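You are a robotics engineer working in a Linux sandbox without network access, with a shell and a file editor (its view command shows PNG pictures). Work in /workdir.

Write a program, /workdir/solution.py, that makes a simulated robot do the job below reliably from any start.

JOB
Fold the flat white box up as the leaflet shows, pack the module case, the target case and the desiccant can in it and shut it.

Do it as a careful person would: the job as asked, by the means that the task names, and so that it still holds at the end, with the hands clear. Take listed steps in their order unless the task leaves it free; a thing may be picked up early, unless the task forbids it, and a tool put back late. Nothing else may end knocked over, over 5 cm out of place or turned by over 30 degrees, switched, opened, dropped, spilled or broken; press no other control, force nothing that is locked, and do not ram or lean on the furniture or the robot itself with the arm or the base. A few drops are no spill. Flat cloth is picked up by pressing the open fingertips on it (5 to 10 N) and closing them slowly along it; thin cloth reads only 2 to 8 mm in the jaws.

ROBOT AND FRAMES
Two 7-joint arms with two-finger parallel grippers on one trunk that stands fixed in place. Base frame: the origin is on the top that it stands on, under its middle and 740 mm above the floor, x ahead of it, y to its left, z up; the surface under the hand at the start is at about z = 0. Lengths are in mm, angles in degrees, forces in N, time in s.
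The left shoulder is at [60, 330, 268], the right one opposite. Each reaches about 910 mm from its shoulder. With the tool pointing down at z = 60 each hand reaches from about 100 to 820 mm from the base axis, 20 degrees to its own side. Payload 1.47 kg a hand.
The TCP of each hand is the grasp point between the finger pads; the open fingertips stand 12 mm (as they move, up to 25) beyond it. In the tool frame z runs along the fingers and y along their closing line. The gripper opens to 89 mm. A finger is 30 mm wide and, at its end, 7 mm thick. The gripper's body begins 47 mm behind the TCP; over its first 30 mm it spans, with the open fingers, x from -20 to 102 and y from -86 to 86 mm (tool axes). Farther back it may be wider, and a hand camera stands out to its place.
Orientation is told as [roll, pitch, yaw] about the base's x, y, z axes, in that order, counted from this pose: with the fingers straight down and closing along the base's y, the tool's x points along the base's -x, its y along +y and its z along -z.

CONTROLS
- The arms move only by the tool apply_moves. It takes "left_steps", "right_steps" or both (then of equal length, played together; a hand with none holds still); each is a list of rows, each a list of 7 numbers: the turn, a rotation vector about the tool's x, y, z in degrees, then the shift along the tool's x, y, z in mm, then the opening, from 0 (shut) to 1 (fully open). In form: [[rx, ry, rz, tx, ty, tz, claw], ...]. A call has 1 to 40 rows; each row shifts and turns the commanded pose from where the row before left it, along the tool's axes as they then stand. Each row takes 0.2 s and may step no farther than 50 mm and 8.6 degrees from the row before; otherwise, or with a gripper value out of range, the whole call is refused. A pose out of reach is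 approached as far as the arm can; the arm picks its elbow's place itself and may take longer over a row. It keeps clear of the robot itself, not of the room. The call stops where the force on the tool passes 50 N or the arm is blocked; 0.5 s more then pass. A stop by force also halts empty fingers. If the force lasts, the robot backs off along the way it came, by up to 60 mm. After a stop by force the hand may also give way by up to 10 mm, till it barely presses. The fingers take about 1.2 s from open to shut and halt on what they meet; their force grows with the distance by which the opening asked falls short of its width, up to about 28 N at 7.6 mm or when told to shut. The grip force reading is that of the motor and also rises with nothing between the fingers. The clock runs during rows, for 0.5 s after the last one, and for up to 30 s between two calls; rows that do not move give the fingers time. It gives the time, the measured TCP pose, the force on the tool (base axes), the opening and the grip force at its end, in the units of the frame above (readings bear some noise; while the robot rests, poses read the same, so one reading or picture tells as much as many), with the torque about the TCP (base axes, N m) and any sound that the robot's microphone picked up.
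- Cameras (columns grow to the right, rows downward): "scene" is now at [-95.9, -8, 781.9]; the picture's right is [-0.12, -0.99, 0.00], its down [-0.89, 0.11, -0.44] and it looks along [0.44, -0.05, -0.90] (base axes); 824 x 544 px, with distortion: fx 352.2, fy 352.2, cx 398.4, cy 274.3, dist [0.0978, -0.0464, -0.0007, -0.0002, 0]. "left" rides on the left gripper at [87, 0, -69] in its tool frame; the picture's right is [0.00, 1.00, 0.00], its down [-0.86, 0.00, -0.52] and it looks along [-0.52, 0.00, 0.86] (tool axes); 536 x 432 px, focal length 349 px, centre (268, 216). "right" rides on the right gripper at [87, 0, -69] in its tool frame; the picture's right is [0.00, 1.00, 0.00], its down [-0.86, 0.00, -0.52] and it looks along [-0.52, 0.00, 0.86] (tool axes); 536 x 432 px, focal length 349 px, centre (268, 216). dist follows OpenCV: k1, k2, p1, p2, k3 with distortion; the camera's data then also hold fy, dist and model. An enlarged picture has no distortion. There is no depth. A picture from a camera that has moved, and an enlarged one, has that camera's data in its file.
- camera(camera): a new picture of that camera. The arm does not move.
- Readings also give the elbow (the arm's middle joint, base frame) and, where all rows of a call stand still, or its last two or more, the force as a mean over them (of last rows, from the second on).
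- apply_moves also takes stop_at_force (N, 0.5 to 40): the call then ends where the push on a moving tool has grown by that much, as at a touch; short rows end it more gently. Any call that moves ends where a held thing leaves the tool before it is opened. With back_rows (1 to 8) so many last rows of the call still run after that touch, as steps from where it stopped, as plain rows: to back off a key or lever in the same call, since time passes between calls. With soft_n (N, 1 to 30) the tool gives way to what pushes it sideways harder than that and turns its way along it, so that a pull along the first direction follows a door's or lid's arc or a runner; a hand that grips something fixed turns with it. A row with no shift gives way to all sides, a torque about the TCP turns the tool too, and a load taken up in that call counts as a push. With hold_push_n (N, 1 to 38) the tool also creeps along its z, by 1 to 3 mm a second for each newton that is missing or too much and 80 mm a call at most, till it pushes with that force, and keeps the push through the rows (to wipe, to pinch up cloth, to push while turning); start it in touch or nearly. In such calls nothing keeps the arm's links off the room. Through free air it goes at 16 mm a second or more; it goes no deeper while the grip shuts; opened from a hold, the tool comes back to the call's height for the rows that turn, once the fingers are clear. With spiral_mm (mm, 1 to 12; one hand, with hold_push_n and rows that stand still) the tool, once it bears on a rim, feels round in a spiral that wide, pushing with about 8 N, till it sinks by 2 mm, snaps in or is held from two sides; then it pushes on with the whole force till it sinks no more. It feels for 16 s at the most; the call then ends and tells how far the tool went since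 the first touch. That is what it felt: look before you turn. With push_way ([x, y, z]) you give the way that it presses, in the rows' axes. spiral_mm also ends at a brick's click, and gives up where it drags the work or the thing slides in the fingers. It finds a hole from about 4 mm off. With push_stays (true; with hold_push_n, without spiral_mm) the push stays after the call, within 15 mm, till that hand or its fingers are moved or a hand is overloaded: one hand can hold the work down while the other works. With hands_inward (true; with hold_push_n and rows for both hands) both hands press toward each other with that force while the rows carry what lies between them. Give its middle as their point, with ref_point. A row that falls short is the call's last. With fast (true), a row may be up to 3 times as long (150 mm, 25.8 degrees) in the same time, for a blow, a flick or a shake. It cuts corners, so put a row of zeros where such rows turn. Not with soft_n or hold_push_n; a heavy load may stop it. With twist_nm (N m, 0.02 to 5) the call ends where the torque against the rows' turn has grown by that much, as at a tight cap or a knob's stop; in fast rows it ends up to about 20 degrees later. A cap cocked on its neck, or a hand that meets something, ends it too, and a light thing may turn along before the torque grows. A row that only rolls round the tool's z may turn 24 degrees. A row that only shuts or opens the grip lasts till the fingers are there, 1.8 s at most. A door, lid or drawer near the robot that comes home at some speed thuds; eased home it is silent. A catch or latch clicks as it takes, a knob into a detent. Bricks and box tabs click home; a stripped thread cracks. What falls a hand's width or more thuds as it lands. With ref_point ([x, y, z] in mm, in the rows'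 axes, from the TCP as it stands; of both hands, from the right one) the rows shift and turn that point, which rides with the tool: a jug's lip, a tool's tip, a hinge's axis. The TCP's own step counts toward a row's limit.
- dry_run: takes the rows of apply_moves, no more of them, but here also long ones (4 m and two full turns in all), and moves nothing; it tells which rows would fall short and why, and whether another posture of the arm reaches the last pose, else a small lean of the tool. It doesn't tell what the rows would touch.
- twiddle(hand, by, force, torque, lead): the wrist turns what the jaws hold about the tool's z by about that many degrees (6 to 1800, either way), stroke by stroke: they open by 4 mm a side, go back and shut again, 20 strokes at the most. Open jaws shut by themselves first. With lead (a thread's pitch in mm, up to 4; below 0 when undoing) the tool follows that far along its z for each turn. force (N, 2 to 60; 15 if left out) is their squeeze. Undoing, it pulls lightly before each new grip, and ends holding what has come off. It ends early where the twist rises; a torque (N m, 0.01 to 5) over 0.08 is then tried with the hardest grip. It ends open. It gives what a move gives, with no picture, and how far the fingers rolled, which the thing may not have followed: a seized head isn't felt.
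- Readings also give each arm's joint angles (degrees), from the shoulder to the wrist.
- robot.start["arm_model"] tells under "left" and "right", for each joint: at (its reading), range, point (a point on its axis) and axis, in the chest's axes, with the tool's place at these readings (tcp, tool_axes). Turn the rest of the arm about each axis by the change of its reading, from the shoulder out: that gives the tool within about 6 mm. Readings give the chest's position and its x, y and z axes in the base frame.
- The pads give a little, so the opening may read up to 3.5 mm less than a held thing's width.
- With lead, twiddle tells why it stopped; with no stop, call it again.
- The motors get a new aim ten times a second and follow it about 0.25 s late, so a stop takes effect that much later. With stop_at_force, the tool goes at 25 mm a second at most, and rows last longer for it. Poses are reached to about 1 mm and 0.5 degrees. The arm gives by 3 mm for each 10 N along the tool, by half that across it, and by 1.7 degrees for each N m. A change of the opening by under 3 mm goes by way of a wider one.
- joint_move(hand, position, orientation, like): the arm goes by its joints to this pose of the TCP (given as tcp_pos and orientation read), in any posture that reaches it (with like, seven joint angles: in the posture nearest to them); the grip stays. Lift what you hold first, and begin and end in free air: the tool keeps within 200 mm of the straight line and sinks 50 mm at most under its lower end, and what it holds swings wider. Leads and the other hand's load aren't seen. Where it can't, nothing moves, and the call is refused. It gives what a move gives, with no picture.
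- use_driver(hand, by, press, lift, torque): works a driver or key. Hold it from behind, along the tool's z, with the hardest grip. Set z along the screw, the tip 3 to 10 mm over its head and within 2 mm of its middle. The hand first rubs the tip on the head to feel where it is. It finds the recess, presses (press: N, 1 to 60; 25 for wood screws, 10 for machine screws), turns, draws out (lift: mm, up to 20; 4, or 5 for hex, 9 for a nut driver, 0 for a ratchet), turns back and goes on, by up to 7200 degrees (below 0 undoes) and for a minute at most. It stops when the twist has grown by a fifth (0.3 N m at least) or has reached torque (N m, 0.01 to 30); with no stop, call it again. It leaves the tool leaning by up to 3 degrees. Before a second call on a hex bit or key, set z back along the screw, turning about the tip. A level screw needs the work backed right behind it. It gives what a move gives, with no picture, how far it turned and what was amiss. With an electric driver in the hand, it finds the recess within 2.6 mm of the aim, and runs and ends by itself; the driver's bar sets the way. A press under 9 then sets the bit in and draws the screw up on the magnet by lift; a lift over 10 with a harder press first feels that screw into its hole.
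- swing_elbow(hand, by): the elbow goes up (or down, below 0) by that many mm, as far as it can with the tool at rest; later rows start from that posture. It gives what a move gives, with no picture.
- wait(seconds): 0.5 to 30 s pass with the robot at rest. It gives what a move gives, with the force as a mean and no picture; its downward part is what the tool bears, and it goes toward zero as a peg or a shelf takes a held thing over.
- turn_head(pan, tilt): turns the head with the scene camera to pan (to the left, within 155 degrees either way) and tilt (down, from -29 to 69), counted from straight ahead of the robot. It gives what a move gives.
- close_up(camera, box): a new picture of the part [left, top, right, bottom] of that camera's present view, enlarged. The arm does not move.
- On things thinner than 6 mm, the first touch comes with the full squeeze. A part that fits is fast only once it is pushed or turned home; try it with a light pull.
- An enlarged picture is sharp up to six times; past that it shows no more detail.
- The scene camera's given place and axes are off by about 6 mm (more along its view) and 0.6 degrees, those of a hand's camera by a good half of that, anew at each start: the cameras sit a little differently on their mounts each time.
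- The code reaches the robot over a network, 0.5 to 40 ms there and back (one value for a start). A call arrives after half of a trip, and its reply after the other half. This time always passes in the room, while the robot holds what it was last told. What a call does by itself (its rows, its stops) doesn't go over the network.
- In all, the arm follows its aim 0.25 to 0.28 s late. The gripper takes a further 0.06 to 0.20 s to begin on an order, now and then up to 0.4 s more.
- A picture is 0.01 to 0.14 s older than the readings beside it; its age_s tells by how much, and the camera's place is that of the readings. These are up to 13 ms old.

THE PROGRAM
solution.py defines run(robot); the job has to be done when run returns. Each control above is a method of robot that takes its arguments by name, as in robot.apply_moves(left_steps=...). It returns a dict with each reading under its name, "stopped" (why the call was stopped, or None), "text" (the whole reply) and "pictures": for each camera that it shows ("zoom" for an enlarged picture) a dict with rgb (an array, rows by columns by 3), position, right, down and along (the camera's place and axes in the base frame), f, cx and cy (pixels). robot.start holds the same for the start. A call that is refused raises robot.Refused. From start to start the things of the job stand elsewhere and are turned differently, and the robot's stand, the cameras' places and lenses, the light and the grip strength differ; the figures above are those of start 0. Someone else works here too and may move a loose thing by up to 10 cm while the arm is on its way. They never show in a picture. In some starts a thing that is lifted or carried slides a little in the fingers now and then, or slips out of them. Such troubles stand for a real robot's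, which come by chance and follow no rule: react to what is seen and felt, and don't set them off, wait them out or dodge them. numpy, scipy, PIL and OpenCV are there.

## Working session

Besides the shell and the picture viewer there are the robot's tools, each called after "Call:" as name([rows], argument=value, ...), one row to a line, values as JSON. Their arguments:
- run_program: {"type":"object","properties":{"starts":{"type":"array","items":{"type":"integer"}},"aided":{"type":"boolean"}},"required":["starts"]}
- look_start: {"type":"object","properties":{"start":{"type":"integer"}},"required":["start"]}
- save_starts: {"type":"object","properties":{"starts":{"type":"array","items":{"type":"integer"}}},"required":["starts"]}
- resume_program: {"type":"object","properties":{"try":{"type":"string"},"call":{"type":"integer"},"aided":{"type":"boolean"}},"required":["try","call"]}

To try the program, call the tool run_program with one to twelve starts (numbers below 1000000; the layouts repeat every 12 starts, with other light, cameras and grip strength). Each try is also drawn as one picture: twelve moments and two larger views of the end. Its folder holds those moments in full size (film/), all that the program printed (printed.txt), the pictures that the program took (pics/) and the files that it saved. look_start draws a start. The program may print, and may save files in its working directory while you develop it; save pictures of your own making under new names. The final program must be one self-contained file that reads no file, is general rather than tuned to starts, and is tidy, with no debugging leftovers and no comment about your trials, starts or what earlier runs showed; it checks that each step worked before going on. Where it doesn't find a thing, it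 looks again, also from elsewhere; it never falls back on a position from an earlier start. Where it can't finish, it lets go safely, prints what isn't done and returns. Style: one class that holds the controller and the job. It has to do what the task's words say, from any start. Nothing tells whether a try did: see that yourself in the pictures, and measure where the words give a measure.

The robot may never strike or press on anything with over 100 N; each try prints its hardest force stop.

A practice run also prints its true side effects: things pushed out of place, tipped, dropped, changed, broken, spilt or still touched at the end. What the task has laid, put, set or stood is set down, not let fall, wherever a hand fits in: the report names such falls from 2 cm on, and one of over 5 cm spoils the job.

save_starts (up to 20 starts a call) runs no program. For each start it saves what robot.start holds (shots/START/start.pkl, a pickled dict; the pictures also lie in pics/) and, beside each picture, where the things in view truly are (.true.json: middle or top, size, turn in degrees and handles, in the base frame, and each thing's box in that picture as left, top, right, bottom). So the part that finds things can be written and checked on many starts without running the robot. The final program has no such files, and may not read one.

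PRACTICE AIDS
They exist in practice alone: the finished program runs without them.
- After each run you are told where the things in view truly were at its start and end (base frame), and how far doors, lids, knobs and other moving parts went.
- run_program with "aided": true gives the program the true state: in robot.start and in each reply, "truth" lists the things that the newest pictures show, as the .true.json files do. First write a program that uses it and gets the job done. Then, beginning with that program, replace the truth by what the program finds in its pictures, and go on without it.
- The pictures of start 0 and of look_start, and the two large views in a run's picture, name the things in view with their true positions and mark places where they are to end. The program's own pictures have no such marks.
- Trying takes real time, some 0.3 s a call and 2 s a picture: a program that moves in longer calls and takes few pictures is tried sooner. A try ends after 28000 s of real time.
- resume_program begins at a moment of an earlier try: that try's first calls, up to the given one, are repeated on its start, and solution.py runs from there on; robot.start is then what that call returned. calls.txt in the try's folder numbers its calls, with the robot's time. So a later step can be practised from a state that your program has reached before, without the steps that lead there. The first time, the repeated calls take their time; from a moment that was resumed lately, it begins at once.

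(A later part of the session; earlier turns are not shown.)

```bash
cd /workdir && wc -l p*.py && cat p0_head.py p1_motion.py
```

```text
  162 p0_head.py
  164 p1_motion.py
  221 p2_see.py
  329 p3_fold.py
  234 p4_rest.py
  136 p5_pack.py
   63 p6_shut.py
   56 p7_run.py
 1365 total
import re
from contextlib import suppress
from itertools import product

import cv2
import numpy as np
from scipy import ndimage
from scipy.optimize import least_squares
from scipy.spatial.distance import cdist
from scipy.spatial.transform import Rotation

HANDS = ("left", "right")
TRIES = 3
DOWN = np.diag([-1.0, 1.0, -1.0])
UP = np.array([0.0, 0.0, 1.0])
OPEN = 89.0
WRIST = 247.0
TWIST = {"left": 24.0, "right": 0.0}
MAST = np.array([(45, 0, 70)] + [(0, 0, z) for z in range(0, 600, 25)])

# The fingers (mm)
PLATE = 6.1
BAR = 12.7
BAR_START = 8.0
HALF_FINGER = 15.5

# The blank (mm); a runs across it and b from its front to its lid, both from the middle of the floor
CARD = 3.2
SIDE = 86.6
END = 81.6
WALL = 39.1
EAR = 78.3
WING = 82.5
LID = 152.8
LID_TOP = 222.2
LID_PLANE = 87.0
RIM = WALL + CARD / 2
FRONT_EDGE = [(0, -164), (30, -164), (30, -167), (65, -167), (65, -164), (81, -164), (83.5, -127.8)]
SIDE_EDGE = [(89.6, -128.2), (113.5, -128.2), (123.7, -108), (123.7, -78.3), (125.7, -78.3), (125.7, 78.3),
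             (123.7, 78.3), (123.7, 104), (113.5, 124), (90, 124)]
LID_EDGE = [(90, 128.6), (95.3, 132.4), (101, 139), (106.7, 147.7), (113.3, 160.5), (113.3, 254.5), (83.7, 266),
            (82.5, 273.4), (77.5, 273.4), (66, 303.8), (0, 303.8)]
TRAY_EDGE = [(0, -84), (88.8, -84), (88.8, 78)]

# The ways of a fingertip that lifts a side and the inner wall: (out from the crease, up, push on the edge)
SIDE_LIFT = [(39.1, 2.5, 19), (38.1, 8.5, 19), (35.1, 17, 19), (30.8, 23.5, 18), (23, 27.5, 17), (13.7, 32.5, 16),
             (3.4, 35, 15)]
ROLL_LIFT = [(43, 2.5, 12), (42, 11, 12), (40, 19, 12), (37.5, 25, 12), (31, 32.5, 9.5), (23.3, 37, 8), (14.5, 39.5, 7)]
ROLL_PUSH = [(47, 2), (44, 7), (39, 13), (31, 17), (22, 13), (14, 6.5), (6, 7), (0, 8.5), (-8, 10.5)]

# The things to pack: their size, the size of their label or lid, and their place (a, b) in the box (mm)
THINGS = {"module case": dict(size=(104, 52, 20), face=(89.5, 37.5), home=(-38, 5)),
          "target case": dict(size=(70, 48, 22), face=(57, 34.5), home=(36, -19)),
          "desiccant can": dict(size=(29, 29, 26), face=(29, 27.5), home=(36, 45))}

# Places (mm)
WORK = (245.0, 15.0)
LID_SHIFT = (12.0, -85.0)
PACKING = (255.0, 0.0)
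ASIDE = (350.0, 370.0, 340.0)
PARK = {"left": ((320.0, 330.0, 180.0), 245), "right": ((320.0, -220.0, 180.0), 110)}
SURVEY = [(370, 150, 340, 180, -8), (370, -110, 340, 180, -8), (400, -380, 340, 180, -8), (480, -160, 340, 180, -22),
          (480, -440, 340, 180, -22), (330, -540, 340, 180, 0), (400, -250, 340, 270, 0), (400, -450, 340, 90, 0)]
CELL = 2.0
TABLE = np.dstack(np.meshgrid(np.arange(-200, 700, CELL), np.arange(-800, 600, CELL), indexing="ij"))


class Failure(Exception):
    """A step did not work and could not be put right."""


def vec(*values):
    return np.array(values, float)


def turn(axis, degrees):
    return Rotation.from_euler(axis, degrees, degrees=True).as_matrix()


def unit(degrees):
    return vec(np.cos(np.radians(degrees)), np.sin(np.radians(degrees)))


def heading(v):
    return np.degrees(np.arctan2(v[1], v[0]))


def tip_length(width):
    """How far the fingertips stand beyond the TCP at this opening."""
    return np.sqrt(55.0 ** 2 - (width / 2 - 9.0) ** 2) - 29.8


def tool(yaw, lean_a=0.0, lean_b=0.0):
    """Axes of a tool that points down, its wrist leaning toward +a and +b by these angles."""
    return turn("y", lean_a) @ turn("x", -lean_b) @ turn("z", yaw) @ DOWN


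def raised(points, z):
    """Points of the table's plane, lifted to this height."""
    return np.concatenate([points, np.broadcast_to(z, points.shape[:-1])[..., None]], axis=-1)


def placed(points, pose):
    """Points of a thing's own plane, for the thing at this (x, y, yaw)."""
    return np.asarray(points) @ turn("z", pose[2])[:2, :2].T + pose[:2]


def along_edges(*edges):
    """Points and outward normals along these (corners, side), where side -1 mirrors the corners."""
    points, normals = [], []
    for corners, side in edges:
        for start, end in zip(np.array(corners), np.array(corners[1:])):
            length = np.linalg.norm(end - start)
            way = (end - start) / length
            for step in np.arange(3, length - 2.9, 3):
                points.append((start + step * way) * (side, 1))
                normals.append((side * way[1], -way[0]))
    return np.array(points), np.array(normals)


def both(corners):
    return (corners, 1), (corners, -1)


def cells(points):
    """The indices of the table's cells under these points."""
    index = np.clip(np.rint((points - TABLE[0, 0]) / CELL), 0, np.array(TABLE.shape[:2]) - 1).astype(int)
    return index[..., 0], index[..., 1]


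def distance_to(taken):
    """For each cell of the table, how far the nearest taken one is; below zero inside of them."""
    return CELL * (ndimage.distance_transform_edt(~taken) - ndimage.distance_transform_edt(taken))


def covered(corners):
    """The cells of the table under this polygon."""
    polygon = np.int32(np.column_stack(cells(corners)[::-1]))
    return cv2.fillPoly(np.zeros(TABLE.shape[:2], np.uint8), [polygon], 1) > 0


def rectangle(length, width):
    return np.array([(1, 1), (-1, 1), (-1, -1), (1, -1)]) * (length / 2, width / 2)


class BoxPacker:
    def __init__(self, robot):
        self.robot = robot
        self.state = robot.start
        self.models = robot.start["arm_model"]
        self.chest = vec(*robot.start["chest position"])
        self.bias = {h: np.zeros(3) for h in HANDS}
        self.mount = {h: np.zeros(6) for h in HANDS}
        self.aim = {h: self.pose(h) + (min(OPEN, self.state[h + "_width"]),) for h in HANDS}
        self.holder = self.load = None
        self.box = None
        self.flat_sides, self.flat_wings = [1, -1], [1, -1]
        self.flat_front = True
        self.tray = False
        self.things = {}
        self.work = self.taken = self.leaflet = None

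    # ---------------------------------------------------------------- motion

    def call(self, name, **args):
        reply = getattr(self.robot, name)(**args)
        if "left_tcp_pos" in reply:
            self.state = reply
        return reply

    def pose(self, hand):
        return self.bias[hand] + self.state[hand + "_tcp_pos"], turn("xyz", self.state[hand + "_orientation"]) @ DOWN

    def force(self, hand):
        return vec(*self.state[hand + "_force"])

    def move_both(self, paths, step=25.0, angle=8.0, laden=False, **options):
        """Leads each hand through its waypoints (place, axes, opening), in step with the other."""
        tracks = {h: [self.aim[h]] for h in paths}
        for goals in zip(*paths.values()):
            starts = [tracks[h][-1] for h in paths]
            turns = [Rotation.from_matrix(s[1].T @ g[1]).as_rotvec() for s, g in zip(starts, goals)]
            count = max(max(np.linalg.norm(g[0] - s[0]) / step, np.degrees(np.linalg.norm(t)) / angle)
                        for s, g, t in zip(starts, goals, turns))
            count = max(1, int(np.ceil(count - 1e-6)))
            for hand, s, g, t in zip(paths, starts, goals, turns):
                tracks[hand] += [(s[0] + k * (g[0] - s[0]), s[1] @ Rotation.from_rotvec(k * t).as_matrix(),
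                                  s[2] + k * (g[2] - s[2])) for k in np.arange(1, count + 1) / count]
        for first in range(0, len(next(iter(tracks.values()))) - 1, 40):
            parts = {h: track[first:first + 41] for h, track in tracks.items()}
            rows = {h + "_steps": [self.row(a, b) for a, b in zip(part, part[1:])] for h, part in parts.items()}
            reply = self.call("apply_moves", **rows, **options)
            self.aim.update({h: part[-1] for h, part in parts.items()})
            if reply["stopped"] or "as far as the arm can" in reply["text"]:
                self.settle(*paths)
                stop = re.search(r"row (\d+).*left the tool", reply["stopped"] or "")
                if stop and not laden:
                    rest = {h: track[first + int(stop[1]):] for h, track in tracks.items()}
                    return self.move_both(rest, step, angle, **options)
                return reply["stopped"] or "the arm fell short"
        return None

    def settle(self, *hands):
        """Takes the measured pose as the one that the next rows start from."""
        self.aim.update({h: self.pose(h) + self.aim[h][2:] for h in hands})

    @staticmethod
    def row(start, goal):
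        spin = Rotation.from_matrix(start[1].T @ goal[1]).as_rotvec(degrees=True)
        return [float(x) for x in (*spin, *(start[1].T @ (goal[0] - start[0])), np.clip(goal[2] / OPEN, 0, 1))]

    def move(self, hand, *waypoints, **options):
        stopped = self.move_both({hand: waypoints}, **options)
        if stopped:
            raise Failure(f"the {hand} hand was held up: {stopped}")

    def feel(self, hand, waypoint, force=2.0, step=1.0):
        """Moves toward the waypoint till the hand touches something, and tells whether it did."""
        return bool(self.move_both({hand: [waypoint]}, step, stop_at_force=force))

    def grip(self, hand, width):
        return self.move(hand, self.aim[hand][:2] + (width,))

    def shifted(self, hand, shift):
        place, axes, width = self.aim[hand]
        return place + shift, axes, width

    def shoulder(self, hand):
        return self.chest + self.models[hand]["point"][0]

    def chain(self, hand, joints):
        """The TCP, the tool's axes, and a point and the axis of each joint, at these joint angles."""
        model = self.models[hand]
        spin, shift, points, axes = np.eye(3), self.chest, [], []
        for point, axis, angle in zip(np.array(model["point"]), np.array(model["axis"]), joints - vec(*model["at"])):
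            points.append(spin @ point + shift)
            axes.append(spin @ axis)
            step = Rotation.from_rotvec(axis * angle, degrees=True).as_matrix()
            shift, spin = shift + spin @ (point - step @ point), spin @ step
        return spin @ model["tcp"] + shift, spin @ np.transpose(model["tool_axes"]), np.array(points), np.array(axes)

    def posture(self, hand, place, axes):
        """Joint angles that give this pose with the elbow upright."""
        sign, twist = np.sign(self.models[hand]["axis"][0][2]), TWIST[hand]
        joints = vec(sign * heading(place - WRIST * axes[:, 2] - self.shoulder(hand)) - twist, -10, twist, 120, 0, 70, 0)
        joints[6] = sign * heading(self.chain(hand, joints)[1].T @ axes[:, 0])
        for _ in range(40):
            tcp, now, points, hinges = self.chain(hand, joints)
            error = np.r_[place - tcp, 300 * Rotation.from_matrix(axes @ now.T).as_rotvec()]
            jacobian = np.vstack([np.cross(hinges, tcp - points).T, 300 * hinges.T])
            jacobian[:, 2] = 0
            step = np.degrees(jacobian.T @ np.linalg.solve(jacobian @ jacobian.T + 100 * np.eye(6), error))
            joints += step * 20 / max(20, np.abs(step).max())
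            if np.abs(step).max() < 0.1:
                break
        joints[6] = (joints[6] + 180) % 360 - 180
        return joints

    def body(self, hand, waypoint):
        """The elbow, and points along the middle of the arm, the hand and its camera, at this waypoint."""
        place, axes, _ = waypoint
        joints = self.chain(hand, self.posture(hand, place, axes))[2]
        spine = [joints[0] * (1, 1, 0), *joints[[0, 3, 5]],
                 *place + np.array([(0, 0, -WRIST), (0, 0, -65), (60, 0, -65)]) @ axes.T]
        return joints[3], np.linspace(spine[:-1], spine[1:], 12).reshape(-1, 3)

    def jump(self, hand, place, axes):
        """Goes by the joints to a pose in free air, ending with the elbow upright."""
        angles = Rotation.from_matrix(axes @ DOWN).as_euler("xyz", degrees=True)
        self.call("joint_move", hand=hand, position=place.tolist(), orientation=angles.tolist(),
                  like=self.posture(hand, place, axes).tolist())
        self.settle(hand)
        if np.linalg.norm(self.aim[hand][0] - place) > 10:
            raise Failure(f"the {hand} arm could not be brought round")

    def raise_elbow(self, hand):
        """Brings the elbow back up where the moves have twisted the upper arm."""
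        joints = vec(*self.state[hand + "_joint angles"])
        if abs(joints[2] - TWIST[hand]) > 20 and abs(joints[2]) > 12:
            goal = self.posture(hand, *self.pose(hand))
            now, wanted = (self.chain(hand, each)[2][3, 2] for each in (joints, goal))
            with suppress(self.robot.Refused):
                self.call("swing_elbow", hand=hand, by=float(wanted - now + 20 * (joints[2] * goal[2] <= 0)))
            self.settle(hand)

    def bearing(self, hand, waypoint):
        """A waypoint's yaw, lean and opening, the yaw counted so that the wrist's stop is never crossed."""
        place, axes, width = waypoint
        lean = Rotation.align_vectors([axes[:, 2]], [-UP])[0]
        stop = heading(place - WRIST * axes[:, 2] - self.shoulder(hand))
        yaw = stop + (heading(-lean.inv().apply(axes[:, 0])) - stop) % 360
        return vec(yaw, *lean.as_rotvec(degrees=True) @ tool(yaw), width)

    def route(self, hand, goal, height):
        """Waypoints that lead straight to above the goal, no lower than this, and keep off the arm's own base."""
        base, ends = self.shoulder(hand)[:2], (self.aim[hand], goal)
        start, end = (vec(*(w[0][:2] - base), max(w[0][2], height), *self.bearing(hand, w)) for w in ends)
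        count = int(max(np.linalg.norm((end - start)[:3]) / 34, np.linalg.norm((end - start)[3:7]) / 7.5)) + 2
        bulge = abs(heading(end) - heading(start)) * np.sin(np.linspace(0, np.pi, count))
        radii = np.minimum(np.linspace(np.hypot(*start[:2]), np.hypot(*end[:2]), count) + bulge / 2, 300)
        return [(vec(*(base + p[:2] * max(1, radius / np.hypot(*p[:2]))), p[2]),
                 tool(p[3]) @ Rotation.from_rotvec(p[4:7], degrees=True).as_matrix(), p[7])
                for p, radius in zip(np.linspace(start, end, count), radii)]

    def travel(self, hand, goal, height=95.0, **options):
        """Goes to the goal through free air in legs, as the errors of relative steps add up."""
        route = self.route(hand, goal, height)
        legs = len(route) // 7 + 1
        for k in range(legs):
            self.move(hand, *route[k * len(route) // legs:(k + 1) * len(route) // legs], step=37, **options)
            self.settle(hand)
            self.raise_elbow(hand)
        self.move(hand, route[-1], goal, **options)

    def park(self, hand, height=130.0):
        """Brings the hand, open, to where it waits with its camera on the work place."""
        place, yaw = PARK[hand]
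        if np.linalg.norm(self.aim[hand][0] - place) > 5:
            self.travel(hand, (vec(*place), tool(yaw), OPEN), height)

    def give_way(self):
        """Lifts the left hand clear of all that the right one may have to reach."""
        if self.aim["left"][0][2] < 320:
            self.park("left")
            self.travel("left", (vec(*ASIDE), tool(PARK["left"][1]), 0.0))
```

```bash
cd /workdir && cat p3_fold.py
```

```text
    # ---------------------------------------------------------------- the box's frame

    @property
    def axes(self):
        return turn("z", self.box[2])

    def at(self, a, b, z, axes, width=0.0, point=(0.0, 0.0)):
        """The waypoint that puts this point of the fingertips' plane at (a, b, z) of the box."""
        place = vec(a, b, z) - axes @ vec(*point, tip_length(width))
        return vec(*self.box[:2], 0) + self.axes @ place, self.axes @ axes, width

    def where(self, hand):
        """Where the middle between the fingertips is now, in the box's frame."""
        place, axes = self.pose(hand)
        return (place + axes[:, 2] * tip_length(self.state[hand + "_width"]) - vec(*self.box[:2], 0)) @ self.axes

    def pin(self, hand, a, b, axes, push, height=85.0, brace=0.0):
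        """Holds the box's floor down with shut fingers."""
        self.travel(hand, self.at(a, b, height - 30, axes), height)
        self.check_in_place()
        self.move(hand, self.at(a, b, CARD + 12, axes), step=15)
        self.move(hand, self.at(a, b, CARD, axes), step=3)
        self.press(hand, push, brace)
        self.check_in_place()

    def press(self, hand, push, brace=0.0):
        """Strains the arm, by and by, till it pushes down with this force and sideways with this share of it."""
        self.holder = hand
        for _ in range(9):
            excess = self.force(hand) - push * (UP - brace)
            if np.abs(excess).max() < 2.5:
                break
            self.move(hand, *[self.shifted(hand, np.clip(excess * (0.3, 0.3, 0.18), -3, 3))] * 4, step=1)
        self.note(f"pin {_}", hand)
        if self.force(hand)[2] < 0.7 * push:
            raise Failure("the box could not be held down")

    def dwell(self, seconds):
        """Gives a bent crease the time to take a set."""
        if self.call("wait", seconds=seconds)["stopped"]:
            raise Failure("a hand was pushed too hard")

    def unpin(self, hand):
        self.holder = None
        place, (_, axes, width) = self.pose(hand)[0], self.aim[hand]
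        self.move(hand, (place, axes, width), (place + 12 * UP, axes, width), step=6)
        self.settle(hand)

    # ---------------------------------------------------------------- folding flat panels

    def edge_spot(self, crease, outward, yaw):
        """A function (out, z) that gives the waypoint with a finger's back that far out from the crease."""
        def spot(out, z):
            return self.at(*(crease + (out + PLATE) * outward), z, tool(yaw))
        return spot

    def resistance(self, hand, spot):
        """How hard the hand is pushed away from the crease."""
        return self.force(hand) @ (spot(1, 0)[0] - spot(0, 0)[0])

    def meet_edge(self, hand, spot, reach):
        """Skims a finger over the mat till it touches a panel's edge, and gives its aim (out, z) there."""
        z = 0.8
        self.move(hand, spot(reach + 8, 20), spot(reach + 8, 6), step=8)
        for out in reach + np.r_[8, 5:-10:-2]:
            self.move(hand, *[spot(out, z)] * 3, step=2)
            self.note(f"edge {z:.1f}", hand)
            if self.resistance(hand, spot) > 3 + 0.5 * max(0, self.force(hand)[2]):
                return out, z
            z += np.clip(0.7 * (0.4 - self.where(hand)[2]) + 0.1 * max(0, self.force(hand)[2] - 2), -0.7, 0.7)
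        return None

    def lift_panel(self, hand, spot, path):
        """Takes a flat panel up by friction on its edge, through these (out, z, push), as far as that holds."""
        reach, _, push = path[0]
        self.travel(hand, spot(reach + 8, 20), 75)
        touch = self.meet_edge(hand, spot, reach)
        if touch:
            out, level = touch
            for _ in range(6):
                self.move(hand, *[spot(out, level + 0.8)] * 4)
                (place, axes), aim, force = self.pose(hand), self.aim[hand], self.resistance(hand, spot)
                given = np.linalg.norm((place - aim[0] + tip_length(0) * (axes - aim[1])[:, 2])[:2])
                give = np.clip(given / max(force, 1), 0.25, 0.8)
                self.note(f"squeeze {out - reach:.1f} {given:.1f} {force:.1f}", *HANDS)
                out -= np.clip(give * (push - force), -6, 6)
                if force < 1.5 or abs(push - force) < 2:
                    break
            if force > 0.7 * push:
                self.move(hand, *[spot(out + x - reach + give * (push - f), level + z) for x, z, f in path], step=3)
                self.note("lifted", hand)
        self.move(hand, spot(reach + 8, 0.8 * reach), step=8)
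        self.note("rest")

    @staticmethod
    def on_panel(angle, reach, margin=6.0):
        """Where the fingertip has to be (out from the crease, up from it) for its back to bend a panel so far."""
        along, normal = unit(angle), unit(angle - 90)
        step = vec(BAR - PLATE, -BAR_START)
        if angle < 90:
            place = reach * along + step - (0, margin)
        else:
            place = (reach - margin) * along + step + normal * max(0.0, -normal @ step)
        return place + normal * (CARD / 2 - vec(3.0, 1.5))

    def push_over(self, hand, spot, top, seconds):
        """Bends a wall that stands off the table on to this angle for a while, and tells whether it was felt."""
        self.move(hand, spot(WALL + 8, 20), spot(WALL + 6, 1.5), step=10)
        arc = [self.on_panel(angle, WALL) for angle in np.linspace(20, top, 9)]
        arc = [spot(out, max(1.0, z + CARD / 2)) for out, z in arc]
        self.move(hand, *arc, step=4)
        self.note("bent", *HANDS)
        felt = np.linalg.norm(self.force(hand)) > 3
        if felt:
            self.dwell(seconds)
        self.move(hand, *arc[:2:-1], step=6)
        self.note("after", hand)
        return felt

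    # ---------------------------------------------------------------- the sides and their ears

    def stance(self, sides):
        """Chooses which of the sides to raise, the hands' roles and their places, for the most room all round."""
        room, choices = self.room(), []
        for side, (hand, holder), b in product(sides, (HANDS, HANDS[::-1]), (-58, -30, 0, 30, 58)):
            for yaw in (90, 270):
                spot = self.edge_spot(vec(side * SIDE, b), vec(side, 0), yaw)
                ends = [self.margin(hand, spot(out, 35)) for out in (-20, WALL + 7)]
                lifter = np.vstack([body for _, body in ends])
                gap = min(ends[0][0], ends[1][0], 3 * room[cells(spot(WALL + 7 + BAR, 0)[0][:2])] + 15)
                for pin_yaw, lean in product((0, 90, 180, 270), (-20, -10, 0, 10, 20)) if gap > -20 else ():
                    pin = -64 * side, b, tool(pin_yaw, -5 * side, lean)
                    margin, body = self.margin(holder, self.at(*pin[:2], 35, pin[2]))
                    score = min(gap, margin, cdist(body, lifter).min() - 110, 30) - 0.2 * abs(lean) - 0.02 * abs(b)
                    choices.append((score, side, hand, spot, holder, pin, (yaw, pin_yaw, lean, b, gap, margin)))
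        if not choices:
            raise Failure("there is no room to get at the sides")
        best = max(choices, key=lambda choice: choice[0])
        self.note(f"stance {best[0]:.0f} side {best[1]} lifter {best[2]} {np.array(best[6])}")
        return best[1:6]

    def margin(self, hand, waypoint):
        """How much room the arm has to spare at this waypoint, and points along it."""
        place, axes, _ = waypoint
        elbow, body = self.body(hand, waypoint)
        wrist = place - WRIST * axes[:, 2] - self.shoulder(hand)
        from_stop = 180 - abs(self.bearing(hand, waypoint)[0] - heading(wrist) - 180)
        lens = place + axes @ (102, 0, -62)
        return min(440 - elbow[1], np.hypot(*wrist[:2]) - 220, cdist(body, MAST).min() - 75, 2 * from_stop - 15,
                   self.leaflet[cells(lens[:2])] + 0.4 * lens[2]), body

    def raise_side(self, sides):
        side, hand, spot, holder, pin = self.stance(sides)
        height = 45 if len(self.flat_sides) == 2 else 75
        for each in HANDS[::-1]:
            self.park(each)
        if spot(0, 0)[0][0] < self.box[0]:
            self.travel(hand, spot(WALL + 7, 35), height)
        self.pin(holder, *pin, 29, height, 0.2 * side * self.axes[:, 0])
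        for _ in range(TRIES):
            if side in self.flat_sides:
                self.lift_panel(hand, spot, SIDE_LIFT)
            if self.push_over(hand, spot, 141, 10):
                break
        else:
            raise Failure("a side would not come up")
        self.flat_sides = [each for each in self.flat_sides if each != side]
        self.unpin(holder)
        for each in sorted(HANDS, key=lambda h: -self.aim[h][0][0]):
            self.park(each, height if each == holder else 75)

    def plan_slide(self, wrist):
        """Poses that lead the blank to the work place past all else, with room for the wrist over this point of it."""
        places = np.reshape(np.meshgrid(np.arange(80, 330, 10), np.arange(-200, 300, 10)), (2, -1)).T
        points = along_edges(*both(FRONT_EDGE + SIDE_EDGE + LID_EDGE))[0][::2]
        points[:, 0] = np.clip(points[:, 0], *[side * (130 if side in self.flat_sides else 100) for side in (-1, 1)])
        sheet = np.reshape(np.meshgrid(np.arange(-100, 101, 25), np.arange(-150, 301, 25)), (2, -1)).T
        room, feet = self.room(), [(0, 0)] + [self.shoulder(hand)[:2] for hand in HANDS]
        foot_room = cdist(TABLE.reshape(-1, 2), feet).min(1).reshape(room.shape)
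        yaw = (self.box[2] + 90) % 360 - 90
        yaws = np.linspace(yaw, 0, int(max(abs(yaw) / 5, np.linalg.norm(self.box[:2] - self.work[:2]) / 15)) + 3)
        hops, cost, back = cdist(places, places) ** 2, np.sum((places - self.box[:2]) ** 2, axis=1), []
        for yaw in yaws[1:-1]:
            under, hold = cells(places[:, None] + placed(points, (0, 0, yaw))), places + placed(wrist, (0, 0, yaw))
            off_mast, _, off_base = cdist(feet, hold)
            lacks = [14 - room[under].min(1), 105 - off_mast, 85 - hold[:, 0], 250 - off_base]
            overlap = np.maximum(0, 55 - foot_room[cells(places[:, None] + placed(sheet, (0, 0, yaw)))]).sum(1)
            options = cost + 100 * np.sum(np.maximum(0, lacks) ** 2, axis=0) + 10 * overlap + hops
            back.append(options.argmin(1))
            cost = options.min(1)
        index, path = cdist(places, [self.work[:2]]).argmin(), [self.work[:2]]
        for choice in back[::-1]:
            index = choice[index]
            path.append(places[index])
        path = np.array(path + [self.box[:2]])[::-1]
        path[1:-1] = (path[:-2] + 2 * path[1:-1] + path[2:]) / 4
        return np.column_stack([path, yaws])

    def carry(self):
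        """Takes the blank by a standing side and brings it toward the work place, as far as one grip allows."""
        hand = "right"
        side = max({1, -1} - set(self.flat_sides), key=lambda s: s * self.axes[0, 0])
        a, b, lean = side * (SIDE + 2.5), 40, 10 * side
        path = self.plan_slide((a + 4.7 * lean, b))
        path, yaw = (path, 270) if path[0, 2] < 110 else (path[path[:, 2] > 15], 90)
        axes, lifted = tool(yaw, lean), turn("x", 2) @ tool(yaw, lean)
        self.travel(hand, self.at(a + 3 * side, b, 52, axes, 40))
        self.check_in_place()
        if self.feel(hand, self.at(a, b, 18, axes, 40), force=5, step=5):
            raise Failure("the fingers did not go over the side")
        self.move(hand, self.at(a, b, 14, axes))
        self.pinch(hand, CARD, "the side")
        self.move(hand, self.at(a, b, 31, lifted), step=6)
        waypoints = []
        for self.box in path:
            waypoints.append(self.at(a, b, 31, lifted))
        for leg in np.array_split(np.arange(len(path)), len(path) // 10 + 1):
            self.move(hand, *[waypoints[k] for k in leg], step=10, angle=3, laden=True)
            self.settle(hand)
            self.note("carried", hand)
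        self.move(hand, self.at(a, b, 14, axes), step=6)
        self.grip(hand, 30)
        self.move(hand, self.shifted(hand, 50 * UP))

    def pinch(self, hand, thickness, what, within=3.0):
        """Shuts the fingers and makes sure that they hold something of this thickness."""
        self.grip(hand, 0)
        self.note("pinched " + what, hand)
        if not max(1.0, thickness - within) < self.state[hand + "_width"] < thickness + within:
            raise Failure(f"{what} is not between the fingers")

    def astray(self):
        return np.linalg.norm(self.box[:2] - self.work[:2]) > 8 or abs(heading(self.axes[:, 0])) > 3

    def bring_in(self):
        """Sees to it that the blank lies square at the work place, and gives a view of it there."""
        for _ in range(5):
            view = self.locate()
            if not self.astray():
                return view
            self.carry()
        raise Failure("the blank could not be brought to the work place")

    def side_stands(self, view, side):
        a, z = WALL * unit(58) + (SIDE, CARD / 2)
        return self.shows_mat(view, (side * a, -60, z), (side * a, 60, z))

    def match_hands(self):
        """Has the left hand look at the blank too, so that both hands agree on where it is."""
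        for hand in HANDS[::-1]:
            self.park(hand)
        shift = placed((0, 60), self.box) - placed((0, 60), self.calibrate("left", []))
        if np.linalg.norm(shift) > 7:
            self.mount["left"] = np.zeros(6)
            raise Failure("the hands do not agree on where the blank is")
        self.bias["left"][:2] += shift
        self.settle("left")

    def fold_sides(self):
        if len(self.flat_sides) == 2:
            self.raise_side(self.flat_sides)
        for _ in range(4):
            view = self.bring_in()
            if not self.mount["left"].any():
                self.match_hands()
            low = self.flat_sides or [side for side in (1, -1) if not self.side_stands(view, side)]
            if not low:
                return
            self.raise_side(low)
        raise Failure("the sides do not stay up")

    def ear_angle(self, view, side, end):
        """How far the ear is folded in, by where its cut edge shows; 0 if that is not seen."""
        angles = np.arange(0, 130, 2)
        cos, sin = unit(angles[:, None])
        out, up = np.array([(10, 15, 20, 25, 30, 35, 40), (37, 37, 37, 37, 35.5, 33.5, 31)])
        a, z = np.tensordot(np.column_stack([unit(80), unit(170)]), np.broadcast_arrays(up, out * sin), 1)
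        points = np.dstack([side * (a + SIDE), end * (EAR + out * cos), z + CARD / 2])
        scores = self.sample(view, "cut", points @ self.axes.T + (*self.box[:2], 0)).mean(1)
        self.note(f"angle {angles[scores.argmax()]} {scores.max():.2f} {np.median(scores):.2f}")
        return angles[scores.argmax()] if scores.max() > 0.06 else 0

    def fold_ear(self, hand, side, end):
        """Sweeps an ear round with the fingertip ahead and rising, as it jams if it is tipped onto the floor."""
        path = []
        for angle, lean in np.linspace((-30, 9), (146, 0), 10):
            along, normal = vec(-side, end) * unit(90 - angle), vec(side, end) * unit(angle)
            near = tool(180 + 45 * end, np.interp(angle, (-30, 30, 60), (0, -6, 0)), -lean * end)
            axes = tool(180 + 80 * end, *4 * normal) if side > 0 else near
            reach = max(np.array([(HALF_FINGER, PLATE), (8, BAR)]) @ np.abs(normal @ axes[:2, :2]))
            place = vec(side * (SIDE + 2), end * EAR) + 32 * along + (reach + CARD / 2 - 1) * normal
            path.append(self.at(*place, np.interp(angle, (0, 80, 146), (9, 21, 17)), axes))
        self.travel(hand, path[0], 76)
        if not self.move_both({hand: path}, 5, stop_at_force=7):
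            self.note("ear", *HANDS)
            self.dwell(5)
            self.move(hand, *path[:3:-1], step=8)

    def fold_ears(self, end):
        """Folds both ears in at the back (end 1) or at the front (end -1)."""
        hand, holder = HANDS[::end]
        self.hold_blank(holder, 16)
        unfolded = (-1, 1)
        for _ in range(3):
            for side in unfolded:
                self.fold_ear(hand, side, end)
            view = self.look_from(*placed((50, 95 * end), self.box), 190, hand=hand)
            pose, share = self.fit_box([view], self.box)
            self.note(f"refit {pose - self.box} {share:.2f}")
            if share < 0.15:
                raise Failure("the box has shifted")
            self.box = pose
            unfolded = [side for side in (-1, 1) if self.ear_angle(view, side, end) < 65]
            if not unfolded:
                return
        raise Failure("the ears do not stay in")

    def hold_blank(self, hand, push):
        """Has this hand hold the blank down from its own end, while the other one waits."""
        end = 1 if hand == "left" else -1
        if self.holder == hand:
            return self.press(hand, push)
        if self.holder:
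            self.unpin(self.holder)
        elif self.astray():
            self.bring_in()
        self.park(HANDS[::end][1], 80)
        self.pin(hand, self.off_middle(), 25 * end, tool(180, 0, 19 * end), push)
```

```bash
cd /workdir && cat p4_rest.py
```

```text
    # ---------------------------------------------------------------- the front wall

    def crease_roll(self):
        """Bends the inner wall up over the front wall's top crease, as a handle to raise the front wall by."""
        hand, spot = "right", self.edge_spot(vec(self.off_middle(), -END - WALL), vec(0, -1), 180)
        for _ in range(TRIES):
            self.hold_blank("left", 26)
            self.lift_panel(hand, spot, ROLL_LIFT)
            self.travel(hand, spot(54, 2), 0)
            self.move(hand, *[spot(*point) for point in ROLL_PUSH], step=3)
            self.note("low", hand)
            if self.resistance(hand, spot) > 2:
                self.flat_front = False
                self.dwell(4)
                return self.move(hand, spot(25, 20), spot(30, 60), step=10)
        raise Failure("the inner wall did not bend")

    def off_middle(self):
        """How far from its middle the front wall is worked on, for the right wrist to keep clear of its base."""
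        return np.clip(255 - self.box[0], 0, 25)

    def raise_front(self):
        hand, spot = "right", self.edge_spot(vec(0, -END), vec(0, -1), 180)
        self.hold_blank("left", 26)
        self.travel(hand, self.at(0, -121, 56, tool(180), 50), 0)
        self.move(hand, self.at(0, -122, 24, tool(180), 50), step=10)
        self.grip(hand, 5)
        self.pinch(hand, CARD, "the inner wall")
        lifts = [self.at(0, *vec(-END, CARD / 2) + WALL * unit(180 - 5 * lean) + 22 * unit(90 - lean),
                         tool(180, 0, lean)) for lean in (4, 8, 12)]
        self.move(hand, *lifts, step=4, angle=2)
        self.note("raise", hand)
        self.grip(hand, 50)
        self.move(hand, self.at(0, -100, 76, tool(180), 50), spot(WALL + 12, 70), step=10)
        if not self.push_over(hand, spot, 96, 5):
            raise Failure("the front wall would not come up")

    def astride(self, far, near):
        """The waypoint that puts the fingertips' outer edges at these two (a, z) over the back ears."""
        span, (a, z) = vec(*far) - near, (vec(*far) + near) / 2
        return self.at(a, EAR + 5, z, tool(270, -heading(span)), min(OPEN, np.linalg.norm(span) - 2 * PLATE))

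    def hold_sides(self):
        """Presses both back ears down, one after the other, which draws the sides upright."""
        hand = "left"
        self.travel(hand, self.astride((55, 56), (-46, 62)))
        self.move(hand, self.astride((55, 40), (-46, 46)), step=5)
        self.move(hand, self.astride((47, 31), (-53.7, 41)), step=2)
        self.note("first", hand)
        self.move(hand, self.astride((47, 31), (-53.7, 39)), self.astride((47, 31), (-46, 30.5)), step=0.8)
        self.note("second", hand)
        self.move(hand, *[self.aim[hand]] * 3, hold_push_n=5, push_stays=True)
        self.note("held", hand)
        if self.where(hand)[2] < 22:
            raise Failure("the fingers missed the back ears")

    def outer_pad(self, b, z, lean, width):
        """The waypoint with the tip of the front-side finger's pad at (b, z), the wrist leaning to the front."""
        return self.at(self.off_middle(), b, z, tool(180, 0, -lean), width, (0, width / 2))

    def roll_in(self):
        """Rolls the inner wall over the front ears and ends with both walls between the fingers."""
        hand, outer = "right", self.outer_pad
        self.travel(hand, outer(-150, 50, 8, 33))
        if self.holder:
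            self.unpin("left")
        self.hold_sides()
        self.move(hand, outer(-128, 47, 20, 33), step=8, angle=4)
        self.move(hand, outer(-117, 45, 25, 33), outer(-97, 30, 25, 33), outer(-85, 31, 25, 33),
                  outer(-84, 29, 12, 31), outer(-83, 26, 0, 28), step=3, angle=2.5)
        self.note("rolling", hand)
        self.move(hand, outer(-83, 20, 0, 23), outer(-83, 15, 0, 19), outer(-83, 7, 0, 22), step=1.5)
        self.pinch(hand, 20, "the rolled wall", 12)

    def lock_front(self):
        """Rolls the inner wall in and draws it on till its tabs drop into their slots."""
        hand = "right"
        self.roll_in()
        self.grip("left", 50)
        self.unpin("left")
        self.pin("left", self.off_middle(), 25, tool(180, 0, 20), 30)
        for _ in range(9):
            self.move(hand, self.shifted(hand, self.axes @ vec(0, -3, 0.7)), step=1)
            if self.state[hand + "_width"] < 11:
                break
        self.note(f"pull {_}", hand)
        self.move(hand, self.pose(hand) + (0.0,), step=4)
        self.grip(hand, 30)
        self.dwell(1.5)
        self.move(hand, self.shifted(hand, 50 * UP))
        self.unpin("left")
        self.park("left")
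        if not self.shows_mat(self.locate(), (-50, -END - 9, RIM), (50, -END - 9, RIM)):
            raise Failure("the front wall did not lock")
        self.tray = True

    # ---------------------------------------------------------------- the lid

    def hold_front(self, x, y):
        """Takes the tray by its front wall, slides it square to (x, y) and keeps hold of it."""
        hand = "right"
        self.travel(hand, self.at(0, -EAR, 55, tool(180), 34), 80)
        self.check_in_place()
        if self.feel(hand, self.at(0, -EAR, 30, tool(180), 34), force=5, step=5):
            raise Failure("the fingers did not go over the front wall")
        self.move(hand, self.at(0, -EAR, 8, tool(180), 34), step=10)
        self.pinch(hand, 3 * CARD, "the front wall")
        self.box = vec(x, y, 0)
        self.move(hand, self.at(0, -EAR, 8.5, tool(180)), step=8, angle=3)
        self.note("slid", hand)

    def let_go(self):
        self.grip("right", 30)
        self.move("right", self.shifted("right", 45 * UP))

    def slide_tray(self, x, y):
        """Sees to it that the tray stands square at (x, y), and gives a view of it there."""
        for _ in range(4):
            if np.linalg.norm(self.box[:2] - (x, y)) > 12 or abs(heading(self.axes[:, 0])) > 4:
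                self.hold_front(x, y)
                self.let_go()
            view = self.locate()
            if np.linalg.norm(self.box[:2] - (x, y)) <= 12 and abs(heading(self.axes[:, 0])) <= 4:
                return view
        raise Failure("the tray could not be slid into place")

    def crease_back(self):
        """Tips the tray up over its back crease while the lid lies on the table."""
        hand = "right"

        def tipped(angle):
            place = vec(0, END, CARD / 2) + turn("x", -angle) @ vec(0, -EAR - END, 6)
            return self.at(*place, tool(180, 0, angle + min(3, angle / 3)))

        self.hold_front(*self.work[:2] + LID_SHIFT)
        self.move(hand, *map(tipped, (3, 6, 10, 14, 18, 22, 26, 32, 40, 46, 52, 58)), step=7, angle=3)
        self.note("tipped", hand)
        self.dwell(4)
        self.move(hand, *map(tipped, range(54, -1, -6)), step=12, angle=4)
        self.note("back", hand)
        if self.state[hand + "_width"] < 2 * CARD:
            raise Failure("the tray slipped from the fingers")
        self.let_go()

    def fetch_lid(self, overbend=False):
        """Hooks the rear finger behind the leaning lid and draws it upright."""
        hand = "left"

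        def pad(angle, out, rise):
            b, z = LID_TOP * unit(angle) + (END + out, rise)
            return self.at(45, b, z, tool(180), 50, (0, -25))

        if not self.holder:
            self.slide_tray(*self.work[:2] + LID_SHIFT)
            self.pin("right", 0, -35, tool(180, 0, -12), 24)
        self.travel(hand, pad(22, 8, -15), 210)
        self.move(hand, *[pad(angle, 2, -15) for angle in range(25, 90, 8)], step=14)
        if overbend:
            self.move(hand, pad(98, 2, -15), step=10)
            self.dwell(4)
            self.move(hand, pad(89, 2, -15), step=10)
        self.note("fetched", hand)

    def behind_lid(self, a, z, width=50.0):
        return self.at(a, LID_PLANE + 1.5, z, tool(180), width, (0, -width / 2))

    def bend_wing(self, side):
        """Pinches a flat wing and turns it in."""
        hand = "left"

        def held(angle, width=0.0):
            spin = turn("z", -side * angle)
            return self.at(*(vec(side * WING, LID_PLANE, 160) + spin @ vec(23 * side, 0, 0)), spin @ tool(180), width)

        self.fetch_lid(overbend=side > 0)
        beside = [self.behind_lid(side * a, z) for a, z in ((68, 207), (82, 185), (92, 160), (105.5, 160))]
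        self.move(hand, *beside, step=12)
        self.move(hand, held(0, 6), step=4)
        self.pinch(hand, CARD, "the wing")
        self.move(hand, *map(held, np.linspace(14, 100, 7)), angle=6)
        self.note("twist", hand)
        self.flat_wings.remove(side)
        self.dwell(4)
        self.move(hand, held(85), held(65), angle=6)
        self.grip(hand, 25)
        self.move(hand, self.shifted(hand, 50 * UP))

    def fold_wing(self, side):
        """Doubles a wing right over onto the lid, so that it springs back to a little more than square."""
        hand = "left"

        def astride(rear, front, z):
            span = vec(*front) - (rear, 0)
            width = np.linalg.norm(span)
            axes = tool(180 + side * (90 - heading(span)))
            return self.at(side * (WING + rear), LID_PLANE + 1.5, z, axes, width, (-side * HALF_FINGER, -width / 2))

        if side in self.flat_wings:
            self.bend_wing(side)
        self.fetch_lid()
        self.move(hand, astride(-22, (20, 38), 207), step=12)
        self.move(hand, astride(-12, (28, 35), 190), astride(-10, (30, 32), 160), step=6)
        round_tip = (-10, (24, 17)), (-10, (12, 22)), (-12, (0, 25)), (-16, (-14, 21)), (-24, (-24, 10))
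        for rear, front in round_tip:
            self.move(hand, astride(rear, front, 160), step=2, angle=4)
        self.pinch(hand, 2 * CARD, "the doubled wing", 2)
        self.dwell(4)
        self.move(hand, astride(-16, (-14, 50), 160), step=3)
        self.move(hand, astride(-26, (-26, 50), 207), astride(-26, (-26, 50), 235), step=10)
        self.park(hand, 250)
        self.unpin("right")

    def bend_flap(self):
        hand = "left"

        def held(wall, lid, lean, width=0.0):
            b, z = vec(END, CARD / 2) + WALL * unit(wall) + LID * unit(wall + lid) + 6 * unit(90 + lean)
            return self.at(30, b, z, tool(180, 0, -lean), width, (0, min(0, (CARD - width) / 2)))

        self.fetch_lid()
        self.move(hand, self.behind_lid(30, 207), self.behind_lid(30, 199), step=12)
        self.move(hand, held(83, 7, 0, 6), step=4)
        self.pinch(hand, CARD, "the flap")
        self.move(hand, held(69, 7, 10), held(55, 7, 21), held(41, 7, 32), held(28, 5, 44), step=10)
        self.note("flap", hand)
        self.dwell(4)
        if self.state[hand + "_width"] < 1:
            raise Failure("the flap slipped from the fingers")
        self.move(hand, held(40, 3, 17), step=10)
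        self.grip(hand, 40)
        self.move(hand, self.shifted(hand, -45 * self.aim[hand][1][:, 2]))
        self.park(hand, 200)
        self.unpin("right")
```

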